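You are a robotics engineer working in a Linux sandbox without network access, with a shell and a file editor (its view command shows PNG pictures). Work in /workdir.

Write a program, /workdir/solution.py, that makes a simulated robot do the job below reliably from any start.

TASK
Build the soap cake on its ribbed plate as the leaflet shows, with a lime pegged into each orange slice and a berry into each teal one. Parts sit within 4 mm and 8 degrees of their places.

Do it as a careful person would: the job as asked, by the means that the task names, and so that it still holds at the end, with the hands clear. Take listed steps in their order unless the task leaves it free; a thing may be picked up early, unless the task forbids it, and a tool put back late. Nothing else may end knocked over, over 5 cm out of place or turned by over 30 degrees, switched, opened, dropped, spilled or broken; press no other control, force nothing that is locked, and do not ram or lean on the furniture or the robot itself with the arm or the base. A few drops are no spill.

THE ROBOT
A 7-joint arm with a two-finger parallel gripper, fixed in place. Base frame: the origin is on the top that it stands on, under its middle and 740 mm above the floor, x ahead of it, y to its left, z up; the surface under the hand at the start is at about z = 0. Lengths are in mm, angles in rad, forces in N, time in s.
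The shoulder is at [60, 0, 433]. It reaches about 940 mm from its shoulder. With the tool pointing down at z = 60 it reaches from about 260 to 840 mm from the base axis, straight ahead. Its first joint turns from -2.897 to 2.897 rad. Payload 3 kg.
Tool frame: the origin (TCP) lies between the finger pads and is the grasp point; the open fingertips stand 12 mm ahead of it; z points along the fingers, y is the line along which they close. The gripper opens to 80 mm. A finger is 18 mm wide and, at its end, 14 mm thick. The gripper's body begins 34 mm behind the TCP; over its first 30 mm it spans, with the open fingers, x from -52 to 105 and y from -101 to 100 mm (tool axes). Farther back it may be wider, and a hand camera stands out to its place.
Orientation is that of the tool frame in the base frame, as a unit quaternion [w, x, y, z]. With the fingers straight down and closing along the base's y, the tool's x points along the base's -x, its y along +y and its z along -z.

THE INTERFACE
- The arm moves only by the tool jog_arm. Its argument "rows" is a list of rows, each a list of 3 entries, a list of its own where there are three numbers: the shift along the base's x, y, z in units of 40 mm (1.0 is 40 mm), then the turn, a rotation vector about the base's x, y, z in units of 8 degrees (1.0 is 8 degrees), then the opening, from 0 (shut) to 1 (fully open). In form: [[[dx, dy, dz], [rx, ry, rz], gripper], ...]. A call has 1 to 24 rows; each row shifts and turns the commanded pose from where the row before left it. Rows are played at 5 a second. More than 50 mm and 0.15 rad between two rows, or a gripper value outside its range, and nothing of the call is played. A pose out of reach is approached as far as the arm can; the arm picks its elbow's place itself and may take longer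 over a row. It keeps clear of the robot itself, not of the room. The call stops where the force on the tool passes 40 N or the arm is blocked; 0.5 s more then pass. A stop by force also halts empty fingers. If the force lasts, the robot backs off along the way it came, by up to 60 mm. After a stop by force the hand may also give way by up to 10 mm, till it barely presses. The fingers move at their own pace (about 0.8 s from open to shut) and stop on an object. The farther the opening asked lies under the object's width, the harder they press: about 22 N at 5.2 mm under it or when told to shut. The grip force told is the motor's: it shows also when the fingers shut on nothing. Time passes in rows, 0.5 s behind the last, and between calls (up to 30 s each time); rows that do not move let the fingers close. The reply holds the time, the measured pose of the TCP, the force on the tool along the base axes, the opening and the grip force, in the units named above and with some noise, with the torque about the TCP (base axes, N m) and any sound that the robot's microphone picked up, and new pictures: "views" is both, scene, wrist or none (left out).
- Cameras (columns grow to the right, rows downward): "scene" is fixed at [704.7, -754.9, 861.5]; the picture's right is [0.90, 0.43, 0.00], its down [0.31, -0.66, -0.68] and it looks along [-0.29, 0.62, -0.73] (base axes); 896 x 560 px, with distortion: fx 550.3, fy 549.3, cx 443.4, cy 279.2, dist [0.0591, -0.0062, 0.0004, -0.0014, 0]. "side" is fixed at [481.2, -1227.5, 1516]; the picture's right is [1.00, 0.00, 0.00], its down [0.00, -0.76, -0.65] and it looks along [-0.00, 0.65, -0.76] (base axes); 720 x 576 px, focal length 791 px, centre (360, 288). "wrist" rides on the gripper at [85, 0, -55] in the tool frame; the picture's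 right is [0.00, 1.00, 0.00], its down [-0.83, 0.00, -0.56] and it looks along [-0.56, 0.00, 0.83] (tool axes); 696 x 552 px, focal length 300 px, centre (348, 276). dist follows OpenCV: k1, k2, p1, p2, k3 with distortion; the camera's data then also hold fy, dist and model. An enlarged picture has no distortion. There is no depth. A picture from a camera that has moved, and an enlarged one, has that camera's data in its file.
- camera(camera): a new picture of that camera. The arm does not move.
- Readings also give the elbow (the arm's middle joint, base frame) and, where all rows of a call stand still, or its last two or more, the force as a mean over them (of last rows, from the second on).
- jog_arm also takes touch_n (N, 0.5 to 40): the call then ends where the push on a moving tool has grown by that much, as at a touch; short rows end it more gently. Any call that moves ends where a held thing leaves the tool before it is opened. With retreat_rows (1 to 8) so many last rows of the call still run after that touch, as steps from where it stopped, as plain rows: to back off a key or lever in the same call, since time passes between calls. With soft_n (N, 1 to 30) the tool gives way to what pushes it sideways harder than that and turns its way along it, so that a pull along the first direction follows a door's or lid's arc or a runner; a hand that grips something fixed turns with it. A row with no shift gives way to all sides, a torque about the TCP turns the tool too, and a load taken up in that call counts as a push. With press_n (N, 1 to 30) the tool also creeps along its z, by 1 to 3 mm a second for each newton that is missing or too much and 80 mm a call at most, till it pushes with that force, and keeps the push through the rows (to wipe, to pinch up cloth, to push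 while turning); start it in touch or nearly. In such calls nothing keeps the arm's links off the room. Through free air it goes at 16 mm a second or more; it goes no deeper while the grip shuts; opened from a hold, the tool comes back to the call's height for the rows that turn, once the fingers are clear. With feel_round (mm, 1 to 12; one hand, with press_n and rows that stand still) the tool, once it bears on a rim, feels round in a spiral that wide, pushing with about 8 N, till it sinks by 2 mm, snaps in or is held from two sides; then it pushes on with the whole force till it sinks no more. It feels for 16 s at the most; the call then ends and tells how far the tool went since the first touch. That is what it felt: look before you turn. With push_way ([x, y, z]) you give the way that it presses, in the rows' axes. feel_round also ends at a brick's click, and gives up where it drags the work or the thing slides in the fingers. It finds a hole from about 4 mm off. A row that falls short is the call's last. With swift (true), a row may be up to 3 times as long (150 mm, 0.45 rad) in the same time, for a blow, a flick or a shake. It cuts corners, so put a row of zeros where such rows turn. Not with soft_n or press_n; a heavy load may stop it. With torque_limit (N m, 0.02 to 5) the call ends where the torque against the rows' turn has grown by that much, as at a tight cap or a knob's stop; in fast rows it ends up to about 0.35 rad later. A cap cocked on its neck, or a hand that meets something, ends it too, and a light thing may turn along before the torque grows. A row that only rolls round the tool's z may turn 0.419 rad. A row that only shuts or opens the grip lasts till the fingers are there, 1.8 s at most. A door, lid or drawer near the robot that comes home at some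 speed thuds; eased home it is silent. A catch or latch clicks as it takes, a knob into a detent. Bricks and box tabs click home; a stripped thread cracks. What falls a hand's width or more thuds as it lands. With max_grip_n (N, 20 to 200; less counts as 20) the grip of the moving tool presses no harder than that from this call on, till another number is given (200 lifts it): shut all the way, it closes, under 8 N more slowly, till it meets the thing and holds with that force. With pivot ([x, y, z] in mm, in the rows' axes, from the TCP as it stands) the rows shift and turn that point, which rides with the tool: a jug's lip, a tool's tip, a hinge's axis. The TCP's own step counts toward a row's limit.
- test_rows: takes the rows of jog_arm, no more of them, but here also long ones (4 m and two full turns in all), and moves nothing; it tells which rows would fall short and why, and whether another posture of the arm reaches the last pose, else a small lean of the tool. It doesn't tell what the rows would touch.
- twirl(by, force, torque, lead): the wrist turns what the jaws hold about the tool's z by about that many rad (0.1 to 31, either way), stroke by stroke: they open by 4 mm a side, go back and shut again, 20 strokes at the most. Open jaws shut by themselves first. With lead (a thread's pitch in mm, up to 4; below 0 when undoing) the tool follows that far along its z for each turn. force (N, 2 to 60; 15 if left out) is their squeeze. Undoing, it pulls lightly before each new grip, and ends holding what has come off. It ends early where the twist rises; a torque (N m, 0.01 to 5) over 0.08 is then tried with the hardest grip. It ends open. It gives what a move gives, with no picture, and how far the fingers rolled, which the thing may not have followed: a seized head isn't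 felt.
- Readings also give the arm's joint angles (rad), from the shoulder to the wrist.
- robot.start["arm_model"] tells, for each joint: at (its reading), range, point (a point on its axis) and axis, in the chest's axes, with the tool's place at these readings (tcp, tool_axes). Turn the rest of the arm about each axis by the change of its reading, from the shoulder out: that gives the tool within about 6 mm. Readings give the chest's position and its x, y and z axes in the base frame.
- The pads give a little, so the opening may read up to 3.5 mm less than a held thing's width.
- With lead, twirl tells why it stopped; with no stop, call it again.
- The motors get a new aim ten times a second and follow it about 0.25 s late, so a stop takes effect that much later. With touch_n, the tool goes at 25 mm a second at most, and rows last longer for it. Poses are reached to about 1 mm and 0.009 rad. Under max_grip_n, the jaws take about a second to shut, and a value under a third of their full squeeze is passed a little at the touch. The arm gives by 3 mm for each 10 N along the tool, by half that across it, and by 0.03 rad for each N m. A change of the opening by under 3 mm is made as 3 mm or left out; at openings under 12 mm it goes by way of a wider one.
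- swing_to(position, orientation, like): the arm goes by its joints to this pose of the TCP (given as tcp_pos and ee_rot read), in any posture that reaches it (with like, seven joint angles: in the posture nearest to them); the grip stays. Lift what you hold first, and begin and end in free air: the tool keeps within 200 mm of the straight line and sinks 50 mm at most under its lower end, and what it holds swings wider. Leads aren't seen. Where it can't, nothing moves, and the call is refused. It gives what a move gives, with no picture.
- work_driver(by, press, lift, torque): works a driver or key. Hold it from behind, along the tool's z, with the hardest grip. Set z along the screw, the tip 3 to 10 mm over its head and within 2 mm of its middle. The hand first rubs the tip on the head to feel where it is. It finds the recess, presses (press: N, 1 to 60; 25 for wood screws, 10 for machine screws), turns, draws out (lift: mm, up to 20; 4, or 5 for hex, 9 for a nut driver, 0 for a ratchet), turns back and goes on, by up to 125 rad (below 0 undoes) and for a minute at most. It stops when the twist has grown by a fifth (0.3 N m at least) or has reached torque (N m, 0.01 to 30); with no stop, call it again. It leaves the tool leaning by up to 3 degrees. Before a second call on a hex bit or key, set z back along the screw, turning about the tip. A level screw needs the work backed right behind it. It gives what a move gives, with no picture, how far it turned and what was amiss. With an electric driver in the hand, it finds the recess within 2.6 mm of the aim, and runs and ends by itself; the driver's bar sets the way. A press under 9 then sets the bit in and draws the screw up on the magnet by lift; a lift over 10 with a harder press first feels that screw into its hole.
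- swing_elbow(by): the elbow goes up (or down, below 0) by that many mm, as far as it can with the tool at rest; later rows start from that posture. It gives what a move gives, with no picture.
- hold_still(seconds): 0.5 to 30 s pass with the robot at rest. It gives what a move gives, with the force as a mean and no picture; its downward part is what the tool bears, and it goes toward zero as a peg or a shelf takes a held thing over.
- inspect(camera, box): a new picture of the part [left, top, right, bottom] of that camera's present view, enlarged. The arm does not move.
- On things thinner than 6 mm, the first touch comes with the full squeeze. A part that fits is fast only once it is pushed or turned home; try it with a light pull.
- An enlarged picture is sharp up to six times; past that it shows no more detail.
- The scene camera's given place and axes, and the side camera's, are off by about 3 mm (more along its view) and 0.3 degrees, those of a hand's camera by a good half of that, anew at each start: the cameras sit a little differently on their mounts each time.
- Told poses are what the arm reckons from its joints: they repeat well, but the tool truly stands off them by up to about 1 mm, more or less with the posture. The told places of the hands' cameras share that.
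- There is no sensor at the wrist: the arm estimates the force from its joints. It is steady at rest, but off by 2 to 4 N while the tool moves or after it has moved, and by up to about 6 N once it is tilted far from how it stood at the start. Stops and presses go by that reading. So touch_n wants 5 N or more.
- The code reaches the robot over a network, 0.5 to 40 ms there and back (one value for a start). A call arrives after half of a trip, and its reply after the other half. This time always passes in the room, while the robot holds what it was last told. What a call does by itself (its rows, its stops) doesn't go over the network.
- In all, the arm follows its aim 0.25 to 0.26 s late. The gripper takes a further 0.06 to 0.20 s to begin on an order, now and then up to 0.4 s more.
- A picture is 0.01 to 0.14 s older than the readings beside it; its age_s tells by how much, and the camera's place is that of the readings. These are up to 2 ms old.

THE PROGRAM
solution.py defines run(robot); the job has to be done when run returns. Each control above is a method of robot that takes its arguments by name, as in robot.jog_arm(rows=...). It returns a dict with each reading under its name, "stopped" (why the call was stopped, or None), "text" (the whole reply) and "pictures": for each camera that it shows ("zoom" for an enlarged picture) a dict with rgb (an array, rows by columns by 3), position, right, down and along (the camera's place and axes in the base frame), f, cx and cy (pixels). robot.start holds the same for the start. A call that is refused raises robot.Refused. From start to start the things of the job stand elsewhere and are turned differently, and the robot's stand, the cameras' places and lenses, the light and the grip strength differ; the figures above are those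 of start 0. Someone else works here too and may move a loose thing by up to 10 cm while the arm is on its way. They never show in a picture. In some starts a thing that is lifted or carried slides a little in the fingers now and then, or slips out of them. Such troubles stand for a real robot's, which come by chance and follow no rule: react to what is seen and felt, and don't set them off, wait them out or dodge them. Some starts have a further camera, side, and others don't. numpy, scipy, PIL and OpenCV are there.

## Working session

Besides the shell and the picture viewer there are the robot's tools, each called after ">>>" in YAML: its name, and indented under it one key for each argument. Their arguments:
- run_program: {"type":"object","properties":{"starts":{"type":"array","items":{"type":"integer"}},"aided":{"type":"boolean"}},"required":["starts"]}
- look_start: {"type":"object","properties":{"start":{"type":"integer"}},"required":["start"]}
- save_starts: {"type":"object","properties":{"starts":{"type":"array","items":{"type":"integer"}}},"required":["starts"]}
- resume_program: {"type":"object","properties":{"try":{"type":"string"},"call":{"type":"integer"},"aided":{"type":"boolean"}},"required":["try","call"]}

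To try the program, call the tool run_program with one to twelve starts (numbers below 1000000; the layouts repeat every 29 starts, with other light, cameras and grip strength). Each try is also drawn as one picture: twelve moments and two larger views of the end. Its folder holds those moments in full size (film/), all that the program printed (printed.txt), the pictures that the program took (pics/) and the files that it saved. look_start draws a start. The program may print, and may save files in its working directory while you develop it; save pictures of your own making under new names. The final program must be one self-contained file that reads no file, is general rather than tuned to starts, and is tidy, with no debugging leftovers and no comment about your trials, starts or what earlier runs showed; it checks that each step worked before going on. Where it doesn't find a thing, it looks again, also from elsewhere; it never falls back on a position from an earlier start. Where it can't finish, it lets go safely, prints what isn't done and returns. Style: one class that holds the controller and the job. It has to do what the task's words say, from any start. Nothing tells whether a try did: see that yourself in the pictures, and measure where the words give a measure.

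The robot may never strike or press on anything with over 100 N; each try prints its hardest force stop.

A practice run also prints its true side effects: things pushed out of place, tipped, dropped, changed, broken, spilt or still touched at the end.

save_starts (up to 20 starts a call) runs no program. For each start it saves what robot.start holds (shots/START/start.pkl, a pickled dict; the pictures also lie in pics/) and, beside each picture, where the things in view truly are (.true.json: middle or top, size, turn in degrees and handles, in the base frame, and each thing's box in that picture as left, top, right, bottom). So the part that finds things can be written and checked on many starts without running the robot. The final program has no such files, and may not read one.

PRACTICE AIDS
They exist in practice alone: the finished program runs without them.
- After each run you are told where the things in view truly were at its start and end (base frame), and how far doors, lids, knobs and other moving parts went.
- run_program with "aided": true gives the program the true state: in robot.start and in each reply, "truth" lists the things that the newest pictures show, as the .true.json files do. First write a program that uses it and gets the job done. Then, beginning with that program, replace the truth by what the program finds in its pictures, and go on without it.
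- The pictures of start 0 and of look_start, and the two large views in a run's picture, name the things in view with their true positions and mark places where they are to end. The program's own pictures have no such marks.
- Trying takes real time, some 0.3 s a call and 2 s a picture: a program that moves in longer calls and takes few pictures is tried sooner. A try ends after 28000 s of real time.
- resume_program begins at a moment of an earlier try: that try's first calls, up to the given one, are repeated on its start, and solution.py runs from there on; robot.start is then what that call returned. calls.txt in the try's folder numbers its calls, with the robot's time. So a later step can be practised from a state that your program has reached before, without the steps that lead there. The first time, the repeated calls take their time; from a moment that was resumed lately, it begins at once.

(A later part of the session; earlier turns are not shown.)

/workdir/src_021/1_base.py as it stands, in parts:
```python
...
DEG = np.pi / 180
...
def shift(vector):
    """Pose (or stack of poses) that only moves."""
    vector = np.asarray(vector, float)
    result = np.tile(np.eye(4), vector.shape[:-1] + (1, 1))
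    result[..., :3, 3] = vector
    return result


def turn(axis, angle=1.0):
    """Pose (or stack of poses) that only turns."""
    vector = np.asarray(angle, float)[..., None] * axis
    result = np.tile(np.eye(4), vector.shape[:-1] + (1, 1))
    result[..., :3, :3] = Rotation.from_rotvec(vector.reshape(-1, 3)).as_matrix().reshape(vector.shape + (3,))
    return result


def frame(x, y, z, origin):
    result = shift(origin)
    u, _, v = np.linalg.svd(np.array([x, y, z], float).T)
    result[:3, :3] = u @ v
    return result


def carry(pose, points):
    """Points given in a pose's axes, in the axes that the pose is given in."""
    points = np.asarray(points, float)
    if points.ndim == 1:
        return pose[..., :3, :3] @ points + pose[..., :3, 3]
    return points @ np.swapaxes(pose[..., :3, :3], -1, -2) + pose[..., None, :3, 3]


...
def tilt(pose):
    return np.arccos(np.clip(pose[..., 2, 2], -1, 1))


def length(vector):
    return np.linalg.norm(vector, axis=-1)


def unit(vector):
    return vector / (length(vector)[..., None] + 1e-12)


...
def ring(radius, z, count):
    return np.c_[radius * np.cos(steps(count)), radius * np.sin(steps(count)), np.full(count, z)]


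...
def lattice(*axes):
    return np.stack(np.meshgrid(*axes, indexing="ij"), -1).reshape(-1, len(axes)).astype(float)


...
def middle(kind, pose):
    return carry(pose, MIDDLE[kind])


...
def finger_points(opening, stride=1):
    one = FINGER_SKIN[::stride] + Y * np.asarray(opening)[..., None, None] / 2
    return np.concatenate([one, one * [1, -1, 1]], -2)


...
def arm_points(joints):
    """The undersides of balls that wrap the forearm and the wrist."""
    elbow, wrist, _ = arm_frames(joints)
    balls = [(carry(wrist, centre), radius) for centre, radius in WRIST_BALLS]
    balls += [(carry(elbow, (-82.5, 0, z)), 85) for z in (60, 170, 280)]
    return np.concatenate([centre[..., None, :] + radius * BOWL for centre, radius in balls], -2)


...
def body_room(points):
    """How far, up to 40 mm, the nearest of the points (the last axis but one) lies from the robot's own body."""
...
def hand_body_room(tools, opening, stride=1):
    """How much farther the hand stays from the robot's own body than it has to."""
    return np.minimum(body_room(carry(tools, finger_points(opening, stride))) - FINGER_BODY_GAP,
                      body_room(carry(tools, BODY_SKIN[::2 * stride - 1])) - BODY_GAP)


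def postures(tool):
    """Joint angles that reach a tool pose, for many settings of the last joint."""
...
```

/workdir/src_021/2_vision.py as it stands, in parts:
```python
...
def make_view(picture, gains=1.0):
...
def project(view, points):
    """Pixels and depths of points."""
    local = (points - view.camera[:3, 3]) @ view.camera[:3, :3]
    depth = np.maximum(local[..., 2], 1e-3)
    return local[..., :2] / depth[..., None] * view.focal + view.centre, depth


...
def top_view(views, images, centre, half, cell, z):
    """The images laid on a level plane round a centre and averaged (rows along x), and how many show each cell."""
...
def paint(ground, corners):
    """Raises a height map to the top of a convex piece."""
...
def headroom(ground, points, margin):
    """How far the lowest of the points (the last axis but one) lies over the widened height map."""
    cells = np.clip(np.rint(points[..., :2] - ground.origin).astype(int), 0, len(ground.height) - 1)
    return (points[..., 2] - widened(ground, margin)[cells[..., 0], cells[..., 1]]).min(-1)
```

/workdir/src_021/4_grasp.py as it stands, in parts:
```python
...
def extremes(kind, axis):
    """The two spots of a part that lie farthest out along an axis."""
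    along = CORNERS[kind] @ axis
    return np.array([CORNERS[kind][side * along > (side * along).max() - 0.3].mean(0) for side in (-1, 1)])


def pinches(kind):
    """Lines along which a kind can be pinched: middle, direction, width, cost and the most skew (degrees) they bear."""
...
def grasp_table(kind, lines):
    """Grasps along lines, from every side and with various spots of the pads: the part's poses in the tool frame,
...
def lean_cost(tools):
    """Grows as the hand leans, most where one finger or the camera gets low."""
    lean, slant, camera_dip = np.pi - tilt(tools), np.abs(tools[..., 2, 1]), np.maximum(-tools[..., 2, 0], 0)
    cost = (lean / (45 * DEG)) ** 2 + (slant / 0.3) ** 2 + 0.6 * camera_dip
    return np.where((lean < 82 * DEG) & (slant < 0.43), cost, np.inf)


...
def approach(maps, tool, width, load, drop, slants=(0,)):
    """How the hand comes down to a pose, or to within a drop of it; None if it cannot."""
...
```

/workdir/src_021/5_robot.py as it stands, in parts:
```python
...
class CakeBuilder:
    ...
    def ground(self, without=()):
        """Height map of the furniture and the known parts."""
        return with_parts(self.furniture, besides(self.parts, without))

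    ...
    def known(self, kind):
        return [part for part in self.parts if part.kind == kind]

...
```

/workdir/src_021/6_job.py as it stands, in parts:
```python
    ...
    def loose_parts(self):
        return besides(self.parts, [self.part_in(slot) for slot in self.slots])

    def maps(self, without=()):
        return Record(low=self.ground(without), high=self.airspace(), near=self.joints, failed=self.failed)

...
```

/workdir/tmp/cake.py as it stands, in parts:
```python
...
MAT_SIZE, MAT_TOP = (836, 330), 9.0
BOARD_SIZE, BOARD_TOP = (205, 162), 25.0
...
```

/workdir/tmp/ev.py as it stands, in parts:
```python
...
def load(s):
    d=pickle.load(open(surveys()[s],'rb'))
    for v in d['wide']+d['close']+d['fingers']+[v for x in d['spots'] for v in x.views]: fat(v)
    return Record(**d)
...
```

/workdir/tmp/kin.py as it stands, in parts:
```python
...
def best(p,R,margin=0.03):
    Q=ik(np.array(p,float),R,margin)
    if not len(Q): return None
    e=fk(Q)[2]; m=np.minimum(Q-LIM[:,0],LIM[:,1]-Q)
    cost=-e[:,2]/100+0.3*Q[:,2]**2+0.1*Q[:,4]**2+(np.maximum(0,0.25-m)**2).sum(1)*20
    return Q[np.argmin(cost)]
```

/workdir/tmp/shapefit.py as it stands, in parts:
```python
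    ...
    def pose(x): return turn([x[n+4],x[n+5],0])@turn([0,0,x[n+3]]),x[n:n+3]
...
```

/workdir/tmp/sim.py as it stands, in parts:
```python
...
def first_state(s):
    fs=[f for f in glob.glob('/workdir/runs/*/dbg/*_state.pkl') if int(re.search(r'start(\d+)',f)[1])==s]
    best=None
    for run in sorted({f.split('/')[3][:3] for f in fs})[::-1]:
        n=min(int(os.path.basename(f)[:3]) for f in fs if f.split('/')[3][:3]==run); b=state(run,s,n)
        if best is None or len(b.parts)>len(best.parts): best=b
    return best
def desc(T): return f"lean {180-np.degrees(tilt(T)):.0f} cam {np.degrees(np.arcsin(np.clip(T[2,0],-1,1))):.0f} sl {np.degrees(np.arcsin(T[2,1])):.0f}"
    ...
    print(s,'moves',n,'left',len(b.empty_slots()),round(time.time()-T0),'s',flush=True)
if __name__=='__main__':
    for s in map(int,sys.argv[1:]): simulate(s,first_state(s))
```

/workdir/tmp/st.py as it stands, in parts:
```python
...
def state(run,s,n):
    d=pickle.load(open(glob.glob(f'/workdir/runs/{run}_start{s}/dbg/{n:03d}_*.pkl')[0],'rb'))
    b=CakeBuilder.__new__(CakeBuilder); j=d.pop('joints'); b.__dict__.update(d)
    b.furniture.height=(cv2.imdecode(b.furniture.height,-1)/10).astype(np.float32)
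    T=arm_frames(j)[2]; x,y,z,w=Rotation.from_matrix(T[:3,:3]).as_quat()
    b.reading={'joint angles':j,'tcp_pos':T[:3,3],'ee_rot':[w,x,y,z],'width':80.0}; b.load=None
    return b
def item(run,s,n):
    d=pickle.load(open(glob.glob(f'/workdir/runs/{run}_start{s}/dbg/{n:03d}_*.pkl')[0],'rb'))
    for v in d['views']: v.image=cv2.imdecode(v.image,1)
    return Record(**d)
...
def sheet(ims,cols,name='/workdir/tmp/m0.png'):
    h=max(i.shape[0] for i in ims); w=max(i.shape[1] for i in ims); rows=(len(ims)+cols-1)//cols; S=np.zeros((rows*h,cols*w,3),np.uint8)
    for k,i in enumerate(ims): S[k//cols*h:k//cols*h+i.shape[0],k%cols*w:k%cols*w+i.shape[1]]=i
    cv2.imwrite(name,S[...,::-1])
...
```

```bash
cd /workdir/tmp && python lg.py 022 12 -a 1018 1300 | grep -E "PICK|###|closed|rec lime" | cut -c1-150 | head -24; echo; python lg.py 022 2 -a 660 770 | cut -c1-150| head -24; echo; python lg.py 022 2 -a 1000 1510 | grep -E "PICK|###|closed" | cut -c1-150 | tail -14; for s in 17 22 23 27; do echo == $s; grep -E "PICK|###" ../runs/022_start$s/log.txt | grep -vE "PICK (orange|teal|core)" | sed 's/  */ /g' | cut -c1-130 | awk '{k=$0; gsub(/[0-9]/,"",k); if(k!=p) print; p=k}' | head -16 ; done
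```

```text
 1018 PICK lime [178.8 -37.9 25. ] t0 h162 cost 5.0 ROUGH w35/61 [185. -35. 43.] lean 53 cam 53 sl 0 way [44. 20.] -> [ 315. -299. 9.] t0 l53 8s #138 
 1045 closed 0.5 0.0
 1049 ### Setback: the fingers missed a lime part.
 1062 ### Setback: not found yet: lime.
 1100 rec lime [151.1 -46.5 10.7] t100 h-43 sup 1.07 n3 #140
 1118 rec lime [150.9 -46.4 10.4] t101 h-44 sup 1.06 n3 #142
 1118 ### Setback: no grasp for any lime part.
 1135 rec lime [151.6 -46.1 11.2] t101 h-44 sup 1.07 n3 #144
 1135 ### Setback: no grasp for any lime part.
 1152 rec lime [151.2 -46.5 11. ] t101 h-45 sup 1.09 n3 #146
 1152 ### Setback: no grasp for any lime part.
 1170 rec lime [152. -46.2 11.6] t101 h-44 sup 1.06 n3 #148
 1170 ### Setback: no grasp for any lime part.
 1187 rec lime [151.3 -46.4 10.7] t101 h-45 sup 1.08 n3 #150
 1187 ### Setback: no grasp for any lime part.
 1204 rec lime [151.9 -46.2 11.4] t101 h-43 sup 1.07 n3 #152
 1204 ### Setback: no grasp for any lime part.
 1221 rec lime [151.3 -46.6 10.8] t101 h-44 sup 1.08 n3 #154
 1221 ### Setback: no grasp for any lime part.
 1239 rec lime [151.9 -46.3 11.5] t101 h-43 sup 1.07 n3 #156
 1239 ### Setback: no grasp for any lime part.
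 1256 rec lime [151.3 -46.5 10.5] t101 h-45 sup 1.08 n3 #158
 1256 ### Setback: no grasp for any lime part.
 1274 rec lime [151.7 -46.2 11.2] t101 h-44 sup 1.07 n3 #160

 665 descend [507. 128. 86.] lean 1 cam 1 sl 1 to -0.7 short 0.5 err [ 0.3 -0.2] 0.2deg F [-0.1 -0.1 3.6]
 668 fit confirm lime #94 d [ 0.8 0.3 -0. ] r [ 0.4 -0.1 -0.3] sup 1.04
 668 PICK lime [ 444.5 -151.7 17.3] t93 h130 cost 2.6 w32/40 [ 444. -155. 27.] lean 3 cam 2 sl 3 -> [581. 275. 18.] t94 l2 7s #95 call 537
 680 fit pick lime #96 d [0.5 0.3 0. ] r [-0. 0. 0.] sup 1.01
 685 descend to 0.0 short 12.1 err [1. 0.8] 0.5deg F [ 0.9 -0.1 1.2] STOP
 688 SEARCH [ 429. -153. 18.] {'lime': 1}
 712 rec lime [ 444.7 -151.6 15.7] t100 h161 sup 0.99 n3 #97
 712 ### Setback: the fingers missed a lime part.
 712 PICK lime [ 444.7 -151.6 15.7] t100 h161 cost 2.6 w32/42 [ 446. -156. 25.] lean 5 cam 3 sl 4 -> [559. 297. 18.] t94 l4 9s #98 call 568
 725 fit pick lime #99 d [0. 0.3 0. ] r [ 0. -0. 0.] sup 1.00
 730 descend to 0.0 short 10.1 err [ 0.7 -0.4] 0.4deg F [ 0.7 0.9 -0.3] STOP
 733 SEARCH [ 429. -153. 18.] {'lime': 1}
 765 rec lime [ 444.7 -151.8 17.3] t92 h124 sup 1.02 n3 #100
 765 ### Setback: the fingers missed a lime part.
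 765 PICK lime [ 444.7 -151.8 17.3] t92 h124 cost 3.8 w44/54 [ 445. -153. 23.] lean 1 cam -0 sl -1 -> [570. 270. 18.] t94 l2 12s #101 call 602

 1266 ### Setback: the fingers missed a lime part.
 1266 PICK lime [ 444.7 -151.5 15.4] t99 h162 cost 9.9 w44/54 [ 444. -152. 23.] lean 5 cam 5 sl -0 -> [636. 252. 18.] t94 l10 9s #131 call 937
 1316 ### Setback: the fingers missed a lime part.
 1316 PICK lime [ 444.6 -151.8 15.3] t100 h163 cost 11.1 w44/52 [ 444. -152. 23.] lean 7 cam -7 sl -0 -> [559. 275. 18.] t94 l12 9s #134 call 970
 1364 ### Setback: the fingers missed a lime part.
 1364 PICK lime [ 224. -189.2 25.5] t0 h-155 cost 1.9 w13/21 [ 222. -186. 43.] lean 15 cam 15 sl -0 -> [423. 45. 53.] t0 l15 2s #137 call 1002
 1378 closed 10.8 24.6
 1394 PICK lime [160.7 -79. 25.6] t0 h-30 cost 5.0 ROUGH w35/61 [170. -77. 41.] lean 47 cam 47 sl 0 way [60. 13.] -> [ 320. -304. 9.] t0 l47 12s #143 
 1419 closed 3.0 24.7
 1439 ### Setback: the fingers missed a lime part.
 1460 ### Setback: no grasp for any lime part.
 1460 PICK lime [ 444.7 -151.7 15.1] t99 h163 cost 2.5 w32/42 [ 446. -157. 25.] lean 4 cam -1 sl -4 -> [581. 275. 18.] t94 l2 8s #147 call 1060
 1506 ### Setback: the fingers missed a lime part.
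 1506 ### The cake is complete.
== 17
 214 ### Setback: the fingers missed a orange part.
 809 ### Setback: a core part slipped out of the fingers.
 977 PICK lime [452.3 112. 25.2] t0 h-99 cost 0.1 w13/39 [452. 112. 42.] lean 0 cam -0 sl -0 -> [327. 190. 53.] t0 l0 2s #149 call
 1012 PICK lime [ 284.5 -148.9 25.6] t0 h-83 cost 0.3 w13/39 [ 285. -149. 42.] lean 5 cam 5 sl -0 -> [268. 249. 53.] t0 l5 2s #155
 1047 PICK lime [ 179.3 -117. 24.8] t0 h-144 cost 2.0 w13/39 [ 180. -118. 41.] lean 32 cam 32 sl -0 way [ 30. -40.] -> [209. 192. 
 1101 ### Setback: no grasp for any lime part.
 1101 PICK lime [345.2 76.8 16.9] t92 h171 cost 5.5 w44/52 [344. 75. 25.] lean 18 cam 18 sl -1 -> [214. 416. 18.] t94 l16 37s #169
 1182 PICK lime [202.6 404.7 16. ] t98 h18 cost 9.5 w46/72 [200. 402. 24.] lean 8 cam -8 sl -0 -> [310. 149. 53.] t10 l80 2s #174 
 1228 PICK lime [208.2 543.3 16.5] t99 h65 cost 8.9 w46/72 [208. 541. 24.] lean 14 cam -14 sl -0 -> [310. 149. 53.] t5 l80 1s #179
 1264 PICK lime [309.9 148.6 68.8] t0 h136 cost 1.1 w13/23 [311. 149. 86.] lean 15 cam 15 sl 0 -> [209. 192. 53.] t0 l15 1s #185 c
 1295 PICK berry [409.9 283.9 25.6] t0 h-4 cost 0.4 w20/46 [410. 284. 35.] lean 7 cam 7 sl -0 -> [309. 231. 53.] t0 l8 2s #191 cal
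 1324 ### The cake is complete.
== 22
 382 ### Setback: a teal part is not where it was.
 476 PICK lime [430.9 -59.5 25.3] t0 h-156 cost 0.0 w13/39 [431. -59. 42.] lean 0 cam -0 sl 0 -> [507. 128. 53.] t0 l0 4s #80 call
 508 PICK lime [327.5 -87.6 28.2] t0 h45 cost 0.2 w13/39 [328. -88. 45.] lean 2 cam 2 sl 0 -> [425. 46. 52.] t0 l2 4s #86 call 433
 571 ### Setback: no grasp for any lime part.
 1455 ### Not done: lime, lime, berry, berry, berry, berry, cream
== 23
 568 PICK lime [532. -58.8 25.5] t0 h51 cost 0.0 w13/39 [532. -59. 42.] lean 0 cam -0 sl 0 -> [542. 164. 53.] t0 l0 2s #84 call 45
 604 PICK lime [236.3 -76.5 25.5] t0 h53 cost 0.9 w13/39 [238. -77. 42.] lean 28 cam 28 sl -0 -> [459. 81. 53.] t0 l27 2s #90 call
 633 PICK lime [235.7 7.8 25.3] t0 h57 cost 1.3 w13/39 [237. 7. 42.] lean 33 cam 33 sl -0 -> [542. 80. 53.] t0 l32 2s #96 call 508
 682 ### Setback: no grasp for any lime part.
 1055 ### Not done: lime, berry, berry, berry, berry, cream
== 27
 542 PICK lime [517.9 -67.8 25.2] t0 h-157 cost 0.0 w13/39 [518. -68. 42.] lean 0 cam -0 sl -0 -> [507. 127. 53.] t0 l0 2s #80 cal
 576 PICK lime [ 477.7 -137.9 24.9] t0 h-53 cost 1.9 w46/72 [ 478. -138. 31.] lean 0 cam -0 sl -0 -> [507. 45. 53.] t0 l0 4s #86 c
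 607 PICK lime [424.9 127.9 68.7] t0 h-15 cost 0.5 w13/23 [425. 128. 86.] lean 0 cam -0 sl 0 -> [425. 46. 52.] t0 l0 1s #92 call 4
 633 PICK lime [427.2 214.2 24.2] t0 h-44 cost 0.5 w13/23 [427. 214. 41.] lean 5 cam 5 sl 0 -> [507. 45. 53.] t0 l5 3s #98 call 52
 682 ### Setback: no grasp for any lime part.
 1333 ### Not done: lime, berry, berry, berry, berry, cream
```

```bash
cd /workdir/tmp && cat > p8.py <<'E'
from sim import *
CASES=[(2,445,-151),(2,160,-79),(4,224,-71),(6,207,-4),(11,451,-63),(12,179,-38),(19,471,-77),(21,167,-37),(21,245,61),(22,356,26),(22,214,6),(23,440,28),(27,182,-29),(16,175,-40),(13,180,6)]
def case(s,x,y,built=True):
    b=first_state(s); b.failed=[]
    if built:
        for sl in b.slots:
            if not sl.base:
                c=[p for p in b.loose_parts() if p.kind==sl.kind]
                if c: c[0].pose=sl.pose
    return b,min(b.known('lime'),key=lambda p:length(middle('lime',p.pose)[:2]-(x,y)))
if __name__=='__main__':
    ims=[]
    for s,x,y in CASES:
        b,part=case(s,x,y); c=middle('lime',part.pose); g=b.ground(); paint(g,lattice(*STAND_BOXES[0])); i,j=(c[:2]-g.origin).astype(int)
        im=cv2.applyColorMap(np.clip(g.height[i-90:i+90,j-90:j+90]*5,0,255).astype(np.uint8),cv2.COLORMAP_TURBO)[::-1,::-1,::-1]
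        im=cv2.resize(im,(270,270),interpolation=0); cv2.putText(im,f'{s} {c[0]:.0f},{c[1]:.0f} t{np.degrees(tilt(part.pose)):.0f}',(3,16),0,0.55,(255,255,255),2); ims.append(np.pad(im,((2,2),(2,2),(0,0))))
    sheet(ims,5)
E
python p8.py
```

```text
(no output)
```

View /workdir/tmp/m0.png

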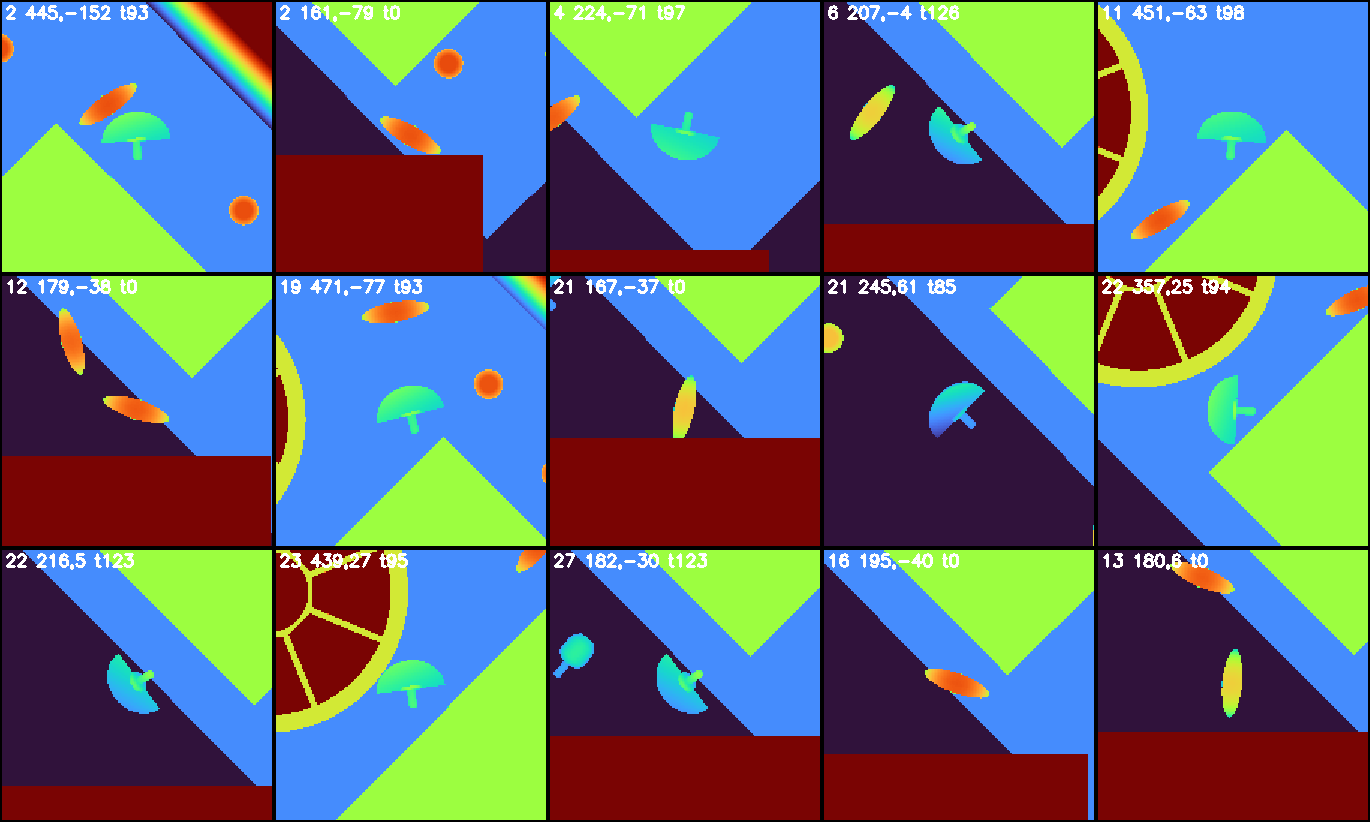

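```bash
cd /workdir/tmp && cat > p9.py <<'E'
"""which constraint binds, per grasp family"""
from p8 import *
def fam():
    k='lime'; F={}
    P=pinches(k); F['face']=P[:3]; F['tips']=P[3:18]
    rind=lambda a:extremes(k,a)[1]
    L=[]
    for slope in (0,.1,-.1):
        for sk in np.tan(np.arange(-45,46,15)*DEG):
            a=unit(np.array([slope,sk,1])); e0=extremes(k,a*[1,0,1])[0]+[0,-2.2*np.sign(sk),0]; e1=rind(a); L.append(((e0+e1)/2,a,(e1-e0)@a,1,1))
    F['pegrind']=L
    F['peg']=[((0,0,5),a,5.5,1,1) for a in ring(1,0,36)[:18]]
    return F
def margins(maps,tools,widths):
    f=carry(tools,finger_points(widths+6)); bo=carry(tools,BODY_SKIN)
    return np.c_[headroom(maps.low,f,1)-1,headroom(maps.low,bo,6)-2,hand_body_room(tools,widths+6)]
def anyposture(g,T):
    o=postures(T)
    if not len(o): return -99,None
    arm=arm_points(o[::2]); r=np.minimum(headroom(g,arm,TRAVEL_MARGIN)-8,body_room(arm)-BODY_GAP); return r.max(),o[::2][r.argmax()]
if __name__=='__main__':
  F=fam(); T={n:grasp_table('lime',L) for n,L in F.items()}
  for ci in map(int,sys.argv[1:]):
    s,x,y=CASES[ci]; b,part=case(s,x,y,False); maps=b.maps(b.loose_parts()); print('==',ci,s,x,y,'t%.0f'%np.degrees(tilt(part.pose)))
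    for n,(holds,widths,costs) in T.items():
        tools=part.pose@np.linalg.inv(holds); sel=np.flatnonzero(np.isfinite(lean_cost(tools)))
        if n=='peg': sel=sel[np.abs((carry(holds[sel],np.r_[SHAPES['lime'][0],SHAPES['lime'][1]])[...,::2]-[0,-10])/[9.5,22.5]).max(-1).min(-1)>1]
        if not len(sel): continue
        M=np.concatenate([margins(maps,tools[q],widths[q]) for q in np.array_split(sel,len(sel)//500+1)])
        o=np.argsort(-M.min(1)); best=None; cnt=0; ok=[]
        good=o[M[o].min(1)>=0]
        for i in (np.r_[good[::max(len(good)//150,1)],o[len(good):len(good)+3000:30]]).astype(int):
            r,q=anyposture(maps.low,tools[sel[i]]); v=min(r,M[i].min())
            if v>=0: ok.append(sel[i])
            if best is None or v>best[0]: best=(v,i,r,q)
        v,i,r,q=best; t=tools[sel[i]]
        ap=sum(approach(maps,tools[j],widths[j],carry(holds[j],CORNERS['lime']),0,SLANTS) is not None for j in ok[:40])
        print(f'  {n:8s} room {len(good)} ok {len(ok)} appr {ap}/{min(len(ok),40)} best {M[i].round(1)} arm {r:.0f} {desc(t)} w{widths[sel[i]]:.0f}')
E
(python p9.py 1 2 3 5 7 8 10 12 > s1.txt 2>&1 &  python p9.py 0 4 6 9 11 13 14 > s2.txt 2>&1; wait); cat s1.txt s2.txt
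```

```text
== 1 2 160 -79 t0
  face     room 0 ok 0 appr 0/0 best [11.  -6.1 -8.4] arm 25 lean 75 cam 75 sl -0 w12
  tips     room 0 ok 0 appr 0/0 best [-2.5 -0.2 -9.1] arm 35 lean 44 cam 41 sl 11 w45
  peg      room 0 ok 0 appr 0/0 best [-10.2 -32.4 -25.2] arm -36 lean 78 cam 78 sl 0 w6
== 2 4 224 -71 t97
  tips     room 12 ok 0 appr 0/0 best [-3.9  9.8  5. ] arm 20 lean 25 cam 25 sl -0 w44
  pegrind  room 34 ok 17 appr 5/17 best [ 1.4  7.2 10.5] arm 2 lean 19 cam -19 sl -1 w32
  peg      room 10 ok 0 appr 0/0 best [-5.   8.4 29. ] arm 20 lean 20 cam -15 sl -13 w6
== 3 6 207 -4 t126
  tips     room 0 ok 0 appr 0/0 best [-1.7 -4.1 -3. ] arm 28 lean 35 cam 34 sl -8 w44
  pegrind  room 136 ok 19 appr 2/19 best [ 3.9 10.5 21.1] arm 12 lean 22 cam -15 sl 15 w32
  peg      room 0 ok 0 appr 0/0 best [-3.8  6.5 -5. ] arm -0 lean 29 cam 28 sl 8 w6
== 5 12 179 -38 t0
  face     room 0 ok 0 appr 0/0 best [19.6 -2.7 -5. ] arm 17 lean 78 cam 78 sl -0 w12
  tips     room 0 ok 0 appr 0/0 best [-5.   2.3 -3.8] arm 3 lean 28 cam -16 sl 22 w44
  peg      room 0 ok 0 appr 0/0 best [-10.7 -35.6 -27.1] arm -25 lean 80 cam 80 sl 0 w6
== 7 21 167 -37 t0
  face     room 0 ok 0 appr 0/0 best [ 8.4 -6.8 -6.3] arm 35 lean 50 cam 50 sl -0 w12
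  tips     room 0 ok 0 appr 0/0 best [ -7.9 -10.6 -11. ] arm -5 lean 57 cam 57 sl 0 w46
  peg      room 0 ok 0 appr 0/0 best [-18.4 -32.3  -5. ] arm -0 lean 70 cam 70 sl -0 w6
== 8 21 245 61 t85
  tips     room 0 ok 0 appr 0/0 best [-5.1  4.7 12.3] arm 34 lean 29 cam -27 sl 11 w46
  pegrind  room 214 ok 27 appr 3/27 best [ 1.4 12.3  5.7] arm 23 lean 20 cam 19 sl 1 w32
  peg      room 2 ok 0 appr 0/0 best [0.3 9.3 1.9] arm -11 lean 14 cam 12 sl 5 w6
== 10 22 214 6 t123
  tips     room 0 ok 0 appr 0/0 best [-0.9 -0.9 -0.5] arm 23 lean 35 cam 35 sl 3 w45
  pegrind  room 136 ok 45 appr 6/40 best [ 3.4 12.  28.9] arm 16 lean 21 cam -14 sl 15 w32
  peg      room 0 ok 0 appr 0/0 best [-3.4 -4.  -3.8] arm 23 lean 40 cam 37 sl 14 w6
== 12 27 182 -29 t123
  tips     room 0 ok 0 appr 0/0 best [  3.7 -12.7  -5. ] arm 1 lean 26 cam -26 sl -0 w45
  pegrind  room 17 ok 3 appr 0/3 best [1.  1.5 7.2] arm 2 lean 24 cam -19 sl 14 w32
  peg      room 0 ok 0 appr 0/0 best [-4.  -4.5 -5. ] arm -6 lean 27 cam -22 sl -15 w6
== 0 2 445 -151 t93
  tips     room 41 ok 41 appr 31/40 best [ 2.8 25.6 29. ] arm 35 lean 1 cam 1 sl -0 w45
  pegrind  room 1181 ok 153 appr 39/40 best [ 3.6 31.9 29. ] arm 35 lean 1 cam 0 sl 1 w32
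  peg      room 20 ok 20 appr 0/20 best [ 2.4 11.9 29. ] arm 35 lean 4 cam -1 sl -4 w6
== 4 11 451 -63 t98
  tips     room 0 ok 0 appr 0/0 best [-10.2   6.2  29. ] arm 35 lean 40 cam 40 sl 3 w44
  pegrind  room 118 ok 118 appr 22/40 best [ 1.8 32.5 29. ] arm 35 lean 4 cam 2 sl -3 w32
  peg      room 0 ok 0 appr 0/0 best [-6.4 -6.2 29. ] arm 35 lean 22 cam -15 sl 16 w6
== 6 19 471 -77 t93
  tips     room 383 ok 185 appr 40/40 best [ 2.6 27.8 29. ] arm 35 lean 0 cam -0 sl -0 w46
  pegrind  room 289 ok 289 appr 40/40 best [ 3.2 31.5 29. ] arm 35 lean 1 cam 1 sl 0 w32
  peg      room 0 ok 0 appr 0/0 best [-2.  -1.4 29. ] arm 35 lean 16 cam 0 sl -16 w6
== 9 22 356 26 t94
  tips     room 0 ok 0 appr 0/0 best [-11.8  -6.1  29. ] arm 35 lean 36 cam 36 sl -2 w44
  pegrind  room 76 ok 36 appr 36/36 best [ 2.8 31.5 29. ] arm 35 lean 2 cam 1 sl 2 w32
  peg      room 0 ok 0 appr 0/0 best [-8.1 -7.5 29. ] arm 35 lean 25 cam -18 sl -16 w6
== 11 23 440 28 t95
  tips     room 0 ok 0 appr 0/0 best [-13.6   8.7  29. ] arm 35 lean 15 cam -12 sl 9 w45
  pegrind  room 335 ok 168 appr 40/40 best [ 3.1 27.7 29. ] arm 35 lean 1 cam 0 sl -1 w32
  peg      room 0 ok 0 appr 0/0 best [-4.6 -4.2 29. ] arm 35 lean 20 cam 12 sl -16 w6
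== 13 16 175 -40 t0
  face     room 0 ok 0 appr 0/0 best [15.1 -4.5 -5. ] arm 20 lean 75 cam 75 sl 0 w12
  tips     room 105 ok 8 appr 0/8 best [3.7 2.4 3.4] arm 3 lean 23 cam -23 sl -0 w46
  peg      room 0 ok 0 appr 0/0 best [-20.  -49.2  29. ] arm -17 lean 70 cam 70 sl 0 w6
== 14 13 180 6 t0
  face     room 45 ok 3 appr 0/3 best [17.9  7.6 10. ] arm 5 lean 23 cam -23 sl 0 w12
  tips     room 0 ok 0 appr 0/0 best [ -1.5 -10.4 -10.1] arm 15 lean 63 cam 60 sl 11 w45
  peg      room 0 ok 0 appr 0/0 best [-10.6 -33.5  -5. ] arm -5 lean 70 cam 70 sl 0 w6
```

```bash
cd /workdir/tmp && cat > p10.py <<'E'
from p9 import *
for ci in (5,13,1,7,14):
    s,x,y=CASES[ci]; b,part=case(s,x,y,False); maps=b.maps(b.loose_parts()); P=part.pose; print('==',s,middle('lime',P),'h',np.degrees(np.arctan2(P[1,0],P[0,0])).round())
    for name,c,ax,w in (('tips',(0,0,12.6),Y,46),('face',(0,0,29.5),X,13)):
        a=P[:3,:3]@ax
        if abs(a[0])>0.75: continue
        for flip in (1,-1):
            out=[]
            for lean in range(15,75,10):
                y=a*flip; z=-Z; T=frame(np.cross(y,z),y,z,carry(P,c))
                T=max((T@turn(Y,sg*lean*DEG) for sg in (1,-1)),key=lambda T:-T[0,2])@shift(-Z*7)
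                M=margins(maps,T[None],np.array([w]))[0]; out.append(f'{lean}:{M.round().astype(int)}{anyposture(maps.low,T)[0]:.0f}')
            print(name,'cam',np.sign(T[2,0]),' '.join(out))
E
python p10.py; sed -n 1,12p ../src/1_base.py >/dev/null; cat stand.py | head -30
```

```text
== 12 [178.81 -37.86  25.01] h 162.0
tips cam -1.0 15:[ 4 18 -5]-99 25:[ 3 -3 -4]-23 35:[  2 -24   7]19 45:[  2 -44  13]35 55:[  1 -64  14]32 65:[  1 -81  15]8
tips cam 1.0 15:[  4  28 -64]-99 25:[  3  17 -49]-23 35:[  2   5 -31]19 45:[  2  -8 -12]35 55:[  1 -20   8]32 65:[  1 -32  15]8
== 16 [194.7  -40.13  25.41] h 160.0
tips cam -1.0 15:[ 5 18  0]-65 25:[ 3 -3 10]-5 35:[  3 -24  18]34 45:[ -3 -44  25]35 55:[ -5 -63  29]33 65:[ -6 -81  29]8
tips cam 1.0 15:[  5  29 -48]-65 25:[  3  17 -33]-6 35:[  3   5 -16]34 45:[-3 -7  4]35 55:[ -5 -20  24]33 65:[ -6 -32  29]8
== 2 [160.65 -78.99  25.56] h -30.0
tips cam 1.0 15:[  5  29 -62]-99 25:[  4  17 -47]-20 35:[  3   5 -29]22 45:[  2  -7 -11]35 55:[  1 -20 -11]33 65:[ -3 -31 -10]8
tips cam -1.0 15:[  5  18 -11]-99 25:[  4  -3 -11]-22 35:[  3 -24 -11]21 45:[  2 -44 -11]35 55:[  1 -63 -11]33 65:[ -3 -81 -10]8
== 21 [166.95 -36.92  17.34] h 78.0
face cam 1.0 15:[ 14  38 -76]-99 25:[ 12  26 -61]-32 35:[ 11  14 -44]7 45:[ 11   2 -25]35 55:[ 13 -11  -4]35 65:[ 12 -23  10]17
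face cam -1.0 15:[ 14  27 -20]-99 25:[12  6 -7]-31 35:[ 11 -15  -2]7 45:[ 11 -35   8]35 55:[ 13 -54   9]35 65:[ 12 -72  10]17
== 13 [179.71   6.2   16.11] h 85.0
face cam 1.0 15:[ 21  37 -70]-99 25:[ 20  32 -55]-28 35:[ 19  23 -37]14 45:[ 19   9 -18]35 55:[18 -5  2]35 65:[ 18 -19  23]16
face cam -1.0 15:[ 21  26 -14]-99 25:[20  5 -1]-31 35:[ 19 -16   6]13 45:[ 19 -36  19]35 55:[ 18 -56  24]35 65:[ 18 -73  25]16
from ev import *
ims=[];L=[]
for s in (1,2,6,7,12,17,24,25):
    d=load(s); corr,_=pickle.load(open(f'/workdir/tmp/cal{s}.pkl','rb'))
    V=d.wide+[v for x in d.spots for v in x.views]
    for v in V: v.camera=v.told@corr
    P=np.array([[147,0,97],[147,-100,97],[147,100,97],[60,0,170],[60,0,230]])
    def sc(v):
        px,dep=project(v,P); return (in_picture(v,px)&~behind_hand(v,P)).sum()-dep.mean()/2000
    v=max(V,key=sc); im=v.image.copy()
    def poly(Q,c):
        Q=np.concatenate([np.linspace(a,b,12) for a,b in zip(Q,np.roll(Q,-1,0))]); px,dep=project(v,Q); px=px[dep>20]
        if len(px): cv2.polylines(im,[(np.clip(px,-3000,3000)*16).astype(np.int32)],True,c,1,cv2.LINE_AA,4)
    for z in (65,97): poly(np.array([[147,-127,z],[147,214,z],[-195,214,z],[-195,-127,z]]),(255,0,0))
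    for r,z in ((78,100),(70,130),(62,170),(60,230),(60,290)): poly(ring(r,z,16)+[60,0,0],(0,160,255))
    ims.append(im); L.append(str(s))
sheet(ims,4,480,L)
```

```bash
cd /workdir/tmp && grep -h "ROUGH" ../runs/0{17,22}_start*/log.txt | sed 's/  */ /g' | cut -c1-90 | awk '{print $3, $NF}' | sort | uniq -c | sort -rn | head -5; grep -l ROUGH ../runs/0{17,22}_start*/log.txt; python lg.py 022 2 -a 765 1400 | grep -E "descend" | cut -c1-80 | head -8; cat > a11.py <<'E'
from st import *
def overlay(run,s,ns,n,k=0):
    b=state(run,s,ns); d=item(run,s,n); v=d.views[k]; im=v.image.copy()
    for lev,col in ((BOARD_TOP,(255,0,0)),(MAT_TOP,(0,0,255))):
        m=(np.abs(b.furniture.height-lev)<.2).astype(np.uint8)
        for c in cv2.findContours(m,cv2.RETR_EXTERNAL,cv2.CHAIN_APPROX_NONE)[0]:
            P=np.c_[c[:,0,::-1]+b.furniture.origin,np.full(len(c),lev)]; px,dep=project(v,P)
            for p in px[(dep>20)&(np.abs(px).max(1)<3000)].astype(int): cv2.circle(im,tuple(p),1,col,-1)
    return cv2.resize(im,(460,int(460*im.shape[0]/im.shape[1])))
if __name__=='__main__':
    sheet([overlay('022',2,95,96),overlay('022',2,95,97,0),overlay('022',2,95,97,1)],3)
E
python a11.py
```

```text
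      4 lime c
      3 lime ca
      3 lime 0
      2 lime 2
      1 lime sl
../runs/017_start13/log.txt
../runs/017_start4/log.txt
../runs/017_start8/log.txt
../runs/022_start12/log.txt
../runs/022_start13/log.txt
../runs/022_start2/log.txt
 784 descend to 0.0 short 15.1 err [ 0.4 -0. ] 0.2deg F [1.4 1.3 0.5] STOP
 833 descend to 0.0 short 10.8 err [0.4 0.3] 0.3deg F [1.2 1.9 1.9] STOP
 885 descend to 0.0 short 11.9 err [0.4 0.3] 0.3deg F [1.4 1.9 0.2] STOP
 944 descend to 0.0 short 11.6 err [-0. -1.1] 0.2deg F [ 1. -1.8 0.8] STOP
 996 descend to 0.0 short 10.1 err [ 0.3 -0.3] 0.3deg F [ 0.8 0.5 -0.1] STOP
 1047 descend to 0.0 short 11.1 err [-0.7 -0.5] 0.3deg F [0.8 0.3 1.6] STOP
 1094 descend to 0.0 short 11.4 err [0. 0.1] 0.2deg F [0.9 0.5 2.2] STOP
 1142 descend to 0.0 short 15.0 err [-0.1 0.4] 0.1deg F [-0.6 1.5 -0.1] STOP
```

View /workdir/tmp/m0.png

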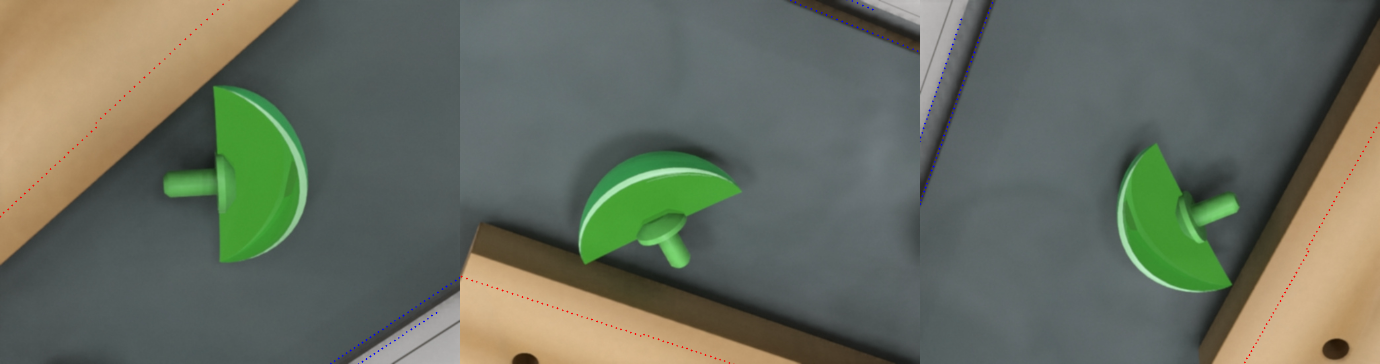

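```bash
cd /workdir && sed -n '/^def top_view/,/^def find_leaflet/p' src/2_vision.py | head -70; ls runs/022_start2/pics | head -12; cat runs/022_start2/pics/$(ls runs/022_start2/pics | grep json | sed -n 4p) | head -c 600; grep -n "^def " src/2_vision.py
```

```text
def top_view(views, images, centre, half, cell, z):
    """The images laid on a level plane round a centre and averaged (rows along x), and how many show each cell."""
    ticks = np.arange(-half, half + cell / 2, cell)
    plane = lattice(centre[0] + ticks, centre[1] + ticks, [z]).reshape(len(ticks), -1, 3)
    total, count = np.zeros((2,) + plane.shape[:2], np.float32)
    for view, image in zip(views, images):
        pixels = project(view, plane)[0]
        shown = in_picture(view, pixels) * sample(uncovered(view), pixels)
        total += shown * sample(image.astype(np.float32), pixels)
        count += shown
    return Record(value=total / np.maximum(count, 1), count=count, plane=plane, cell=cell)


def brightness(view):
    """Logarithm of a view's brightness."""
    return np.log(view.image.mean(-1) + 8)


def find_plate(views):
    """Roughly where a bright disc of the plate's size lies on a dark ground, or None."""
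    score = 0
    for view in views:
        top = top_view([view], [brightness(view)], (0, 0), 1000, 5, RIB_TOP)
        contrasts = []
        for inner, outer in zip(ring(78 / 5, 0, 24), ring(112 / 5, 0, 24)):
            (a, seen_a), (b, seen_b) = ([np.roll(m, -np.round(spot[:2]).astype(int), (0, 1))
                                         for m in (top.value, top.count)] for spot in (inner, outer))
            contrasts.append(np.clip(a - b, -0.7, 0.7) * seen_a * seen_b)
        score = score + np.mean(contrasts, 0)
    score = cv2.GaussianBlur(score, (0, 0), 2)
    return top.plane.reshape(-1, 3)[score.argmax()] * [1, 1, 0] if score.max() > 0.25 else None


def find_rectangle(top, size, guess, play):
    """The pose of the rectangle of this size whose inside stands out most from its outside in a top view."""
    half = np.array(size) / 2
    along = np.linspace(-0.95, 0.95, 40)
    rim = np.concatenate([np.c_[along, np.full(40, side)][:, ::order] for side in (1, -1) for order in (1, -1)])
    outward = np.c_[np.trunc(rim), np.zeros(len(rim))]
    rim = np.c_[rim * half, np.zeros(len(rim))]
    best, headings = shift(guess), steps(120)[:60]
    for step, width in ((play / 6, 14), (4, 7), (1, 3), (0.4, 2.5)):
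        ticks = np.arange(-6, 7) * step
        options = (best @ turn(Z, headings)[:, None] @ shift(lattice(ticks, ticks, [0]))).reshape(-1, 4, 4)
        cells = [(carry(options, rim + side * width * outward) - top.plane[0, 0])[..., 1::-1] / top.cell
                 for side in (-1, 1)]
        shown = np.minimum(*[sample(top.count, c) for c in cells]) >= 1
        contrast = np.clip(sample(top.value, cells[0]) - sample(top.value, cells[1]), -0.8, 0.8)
        best, headings = options[(contrast * shown).sum(1).argmax()], np.arange(-6, 7) * step / (2 * half[0])
    return best


def find_spots(views, kind, centre):
    """Places round a centre where the views agree on a patch of a kind's colour and size, the clearest first."""
    radius = {"lime": 6, "berry": 7, "cream": 11}.get(kind, 18)
    scores, planes = [], []
    for z in (12, 26, 40) if kind in TOPPINGS else (35,):
        top = top_view(views, [colour_mask(view, kind) for view in views], centre, 640, 3, z)
        inner, outer = (cv2.GaussianBlur(top.value, (0, 0), size / 3) for size in (0.6 * radius, 3 * radius))
        scores.append((inner - outer) * (top.count > 1.5))
        planes.append(top.plane)
    scores, planes = np.array(scores).ravel(), np.array(planes).reshape(-1, 3)
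    order = np.flatnonzero(scores > 0.25)
    places, spots = planes[order[np.argsort(-scores[order])]], []
    while len(places):
        spots.append(places[0])
        places = places[length((places - places[0])[:, :2]) > 1.2 * REACH[kind]]
    return spots


000_scene.json
000_scene.png
000_side.json
000_side.png
000_wrist.json
000_wrist.png
004_wrist.json
004_wrist.png
005_zoom.json
005_zoom.png
010_wrist.json
010_wrist.png
{"position": [341.3, 85.0, 472.2], "right": [-0.001, 1.0, -0.0027], "down": [0.8461, 0.0023, 0.5329], "along": [0.5329, -0.0017, -0.8461], "f": 300.0, "cx": 348.0, "cy": 276.0, "age_s": 0.031}3:def make_view(picture, gains=1.0):
16:def project(view, points):
23:def in_picture(view, pixels, border=2):
27:def sample(image, pixels):
34:def hand_boxes(opening):
39:def behind_hand(view, points):
51:def uncovered(view):
61:def colour_mask(view, kind):
73:def outline(view, kind):
97:def silhouette_gaps(view, kind, pose, pixels):
117:def nearby_outline(view, kind, pose, slack):
128:def trust(sigmas, axes=np.eye(4), lever=(0, 0, 0)):
138:def fit(views, kind, pose, information, slack=6.0):
166:def fit_in_hand(view, kind, pose):
178:def find_hole(view, place, axes=np.eye(4), search=6.0):
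195:def centre_of_colour(views, kind, place):
207:def recognise(views, kind, place):
231:def blanked(view, parts):
242:def locate_hole(views, place, doubt):
255:def hole_evidence(views, kind, pose):
267:def top_view(views, images, centre, half, cell, z):
280:def brightness(view):
285:def find_plate(views):
300:def find_rectangle(top, size, guess, play):
319:def find_spots(views, kind, centre):
337:def plate_colour(views, centre):
342:def rib_heading(views, centre):
354:def find_leaflet(views):
381:def calibrate(views, centre):
404:def paint(ground, corners):
420:def widened(ground, margin):
428:def headroom(ground, points, margin):
```

```bash
cd /workdir/tmp && cat > a12.py <<'E'
from st import *
import json,os,re
def wides(run,s):
    d=f'/workdir/runs/{run}_start{s}'; n=min(int(os.path.basename(f)[:3]) for f in glob.glob(d+'/dbg/*_state.pkl')); b=state(run,s,n); V=[]
    for f in sorted(glob.glob(d+'/pics/*_wrist.png'))[1:5]:
        j=json.load(open(f[:-3]+'json')); j['rgb']=cv2.imread(f)[...,::-1]; v=make_view(j,b.gains); v.camera=v.told@b.correction; v.tool=v.told@np.linalg.inv(b.mount); v.opening=80.; V.append(v)
    return b,V
def rect(b):
    m=(np.abs(b.furniture.height-BOARD_TOP)<.2).astype(np.uint8); c=max(cv2.findContours(m,cv2.RETR_EXTERNAL,cv2.CHAIN_APPROX_NONE)[0],key=len)
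    return np.c_[cv2.boxPoints(cv2.minAreaRect(c))[:,::-1]+b.furniture.origin,np.full(4,25)]
def pic(V,R,Rs=()):
    c=R.mean(0); t=[top_view(V,[v.image[...,k] for v in V],c,150,1,BOARD_TOP).value for k in range(3)]; im=np.ascontiguousarray(np.stack(t,-1).astype(np.uint8))
    for Q,col in zip([R,*Rs],((255,0,0),(0,255,255))): cv2.polylines(im,[((Q[:,:2]-c[:2]+150)[:,::-1]*16).astype(np.int32)],True,col,1,cv2.LINE_AA,4)
    return im
if __name__=='__main__':
    ims=[]
    for s in (2,6,11,12,13,17,18,22,23,25,26,27):
        b,V=wides('022',s); im=pic(V,rect(b)); cv2.putText(im,str(s),(3,16),0,.6,(255,255,0),2); ims.append(im)
    sheet(ims,4)
E
python a12.py
```

```text
(no output)
```

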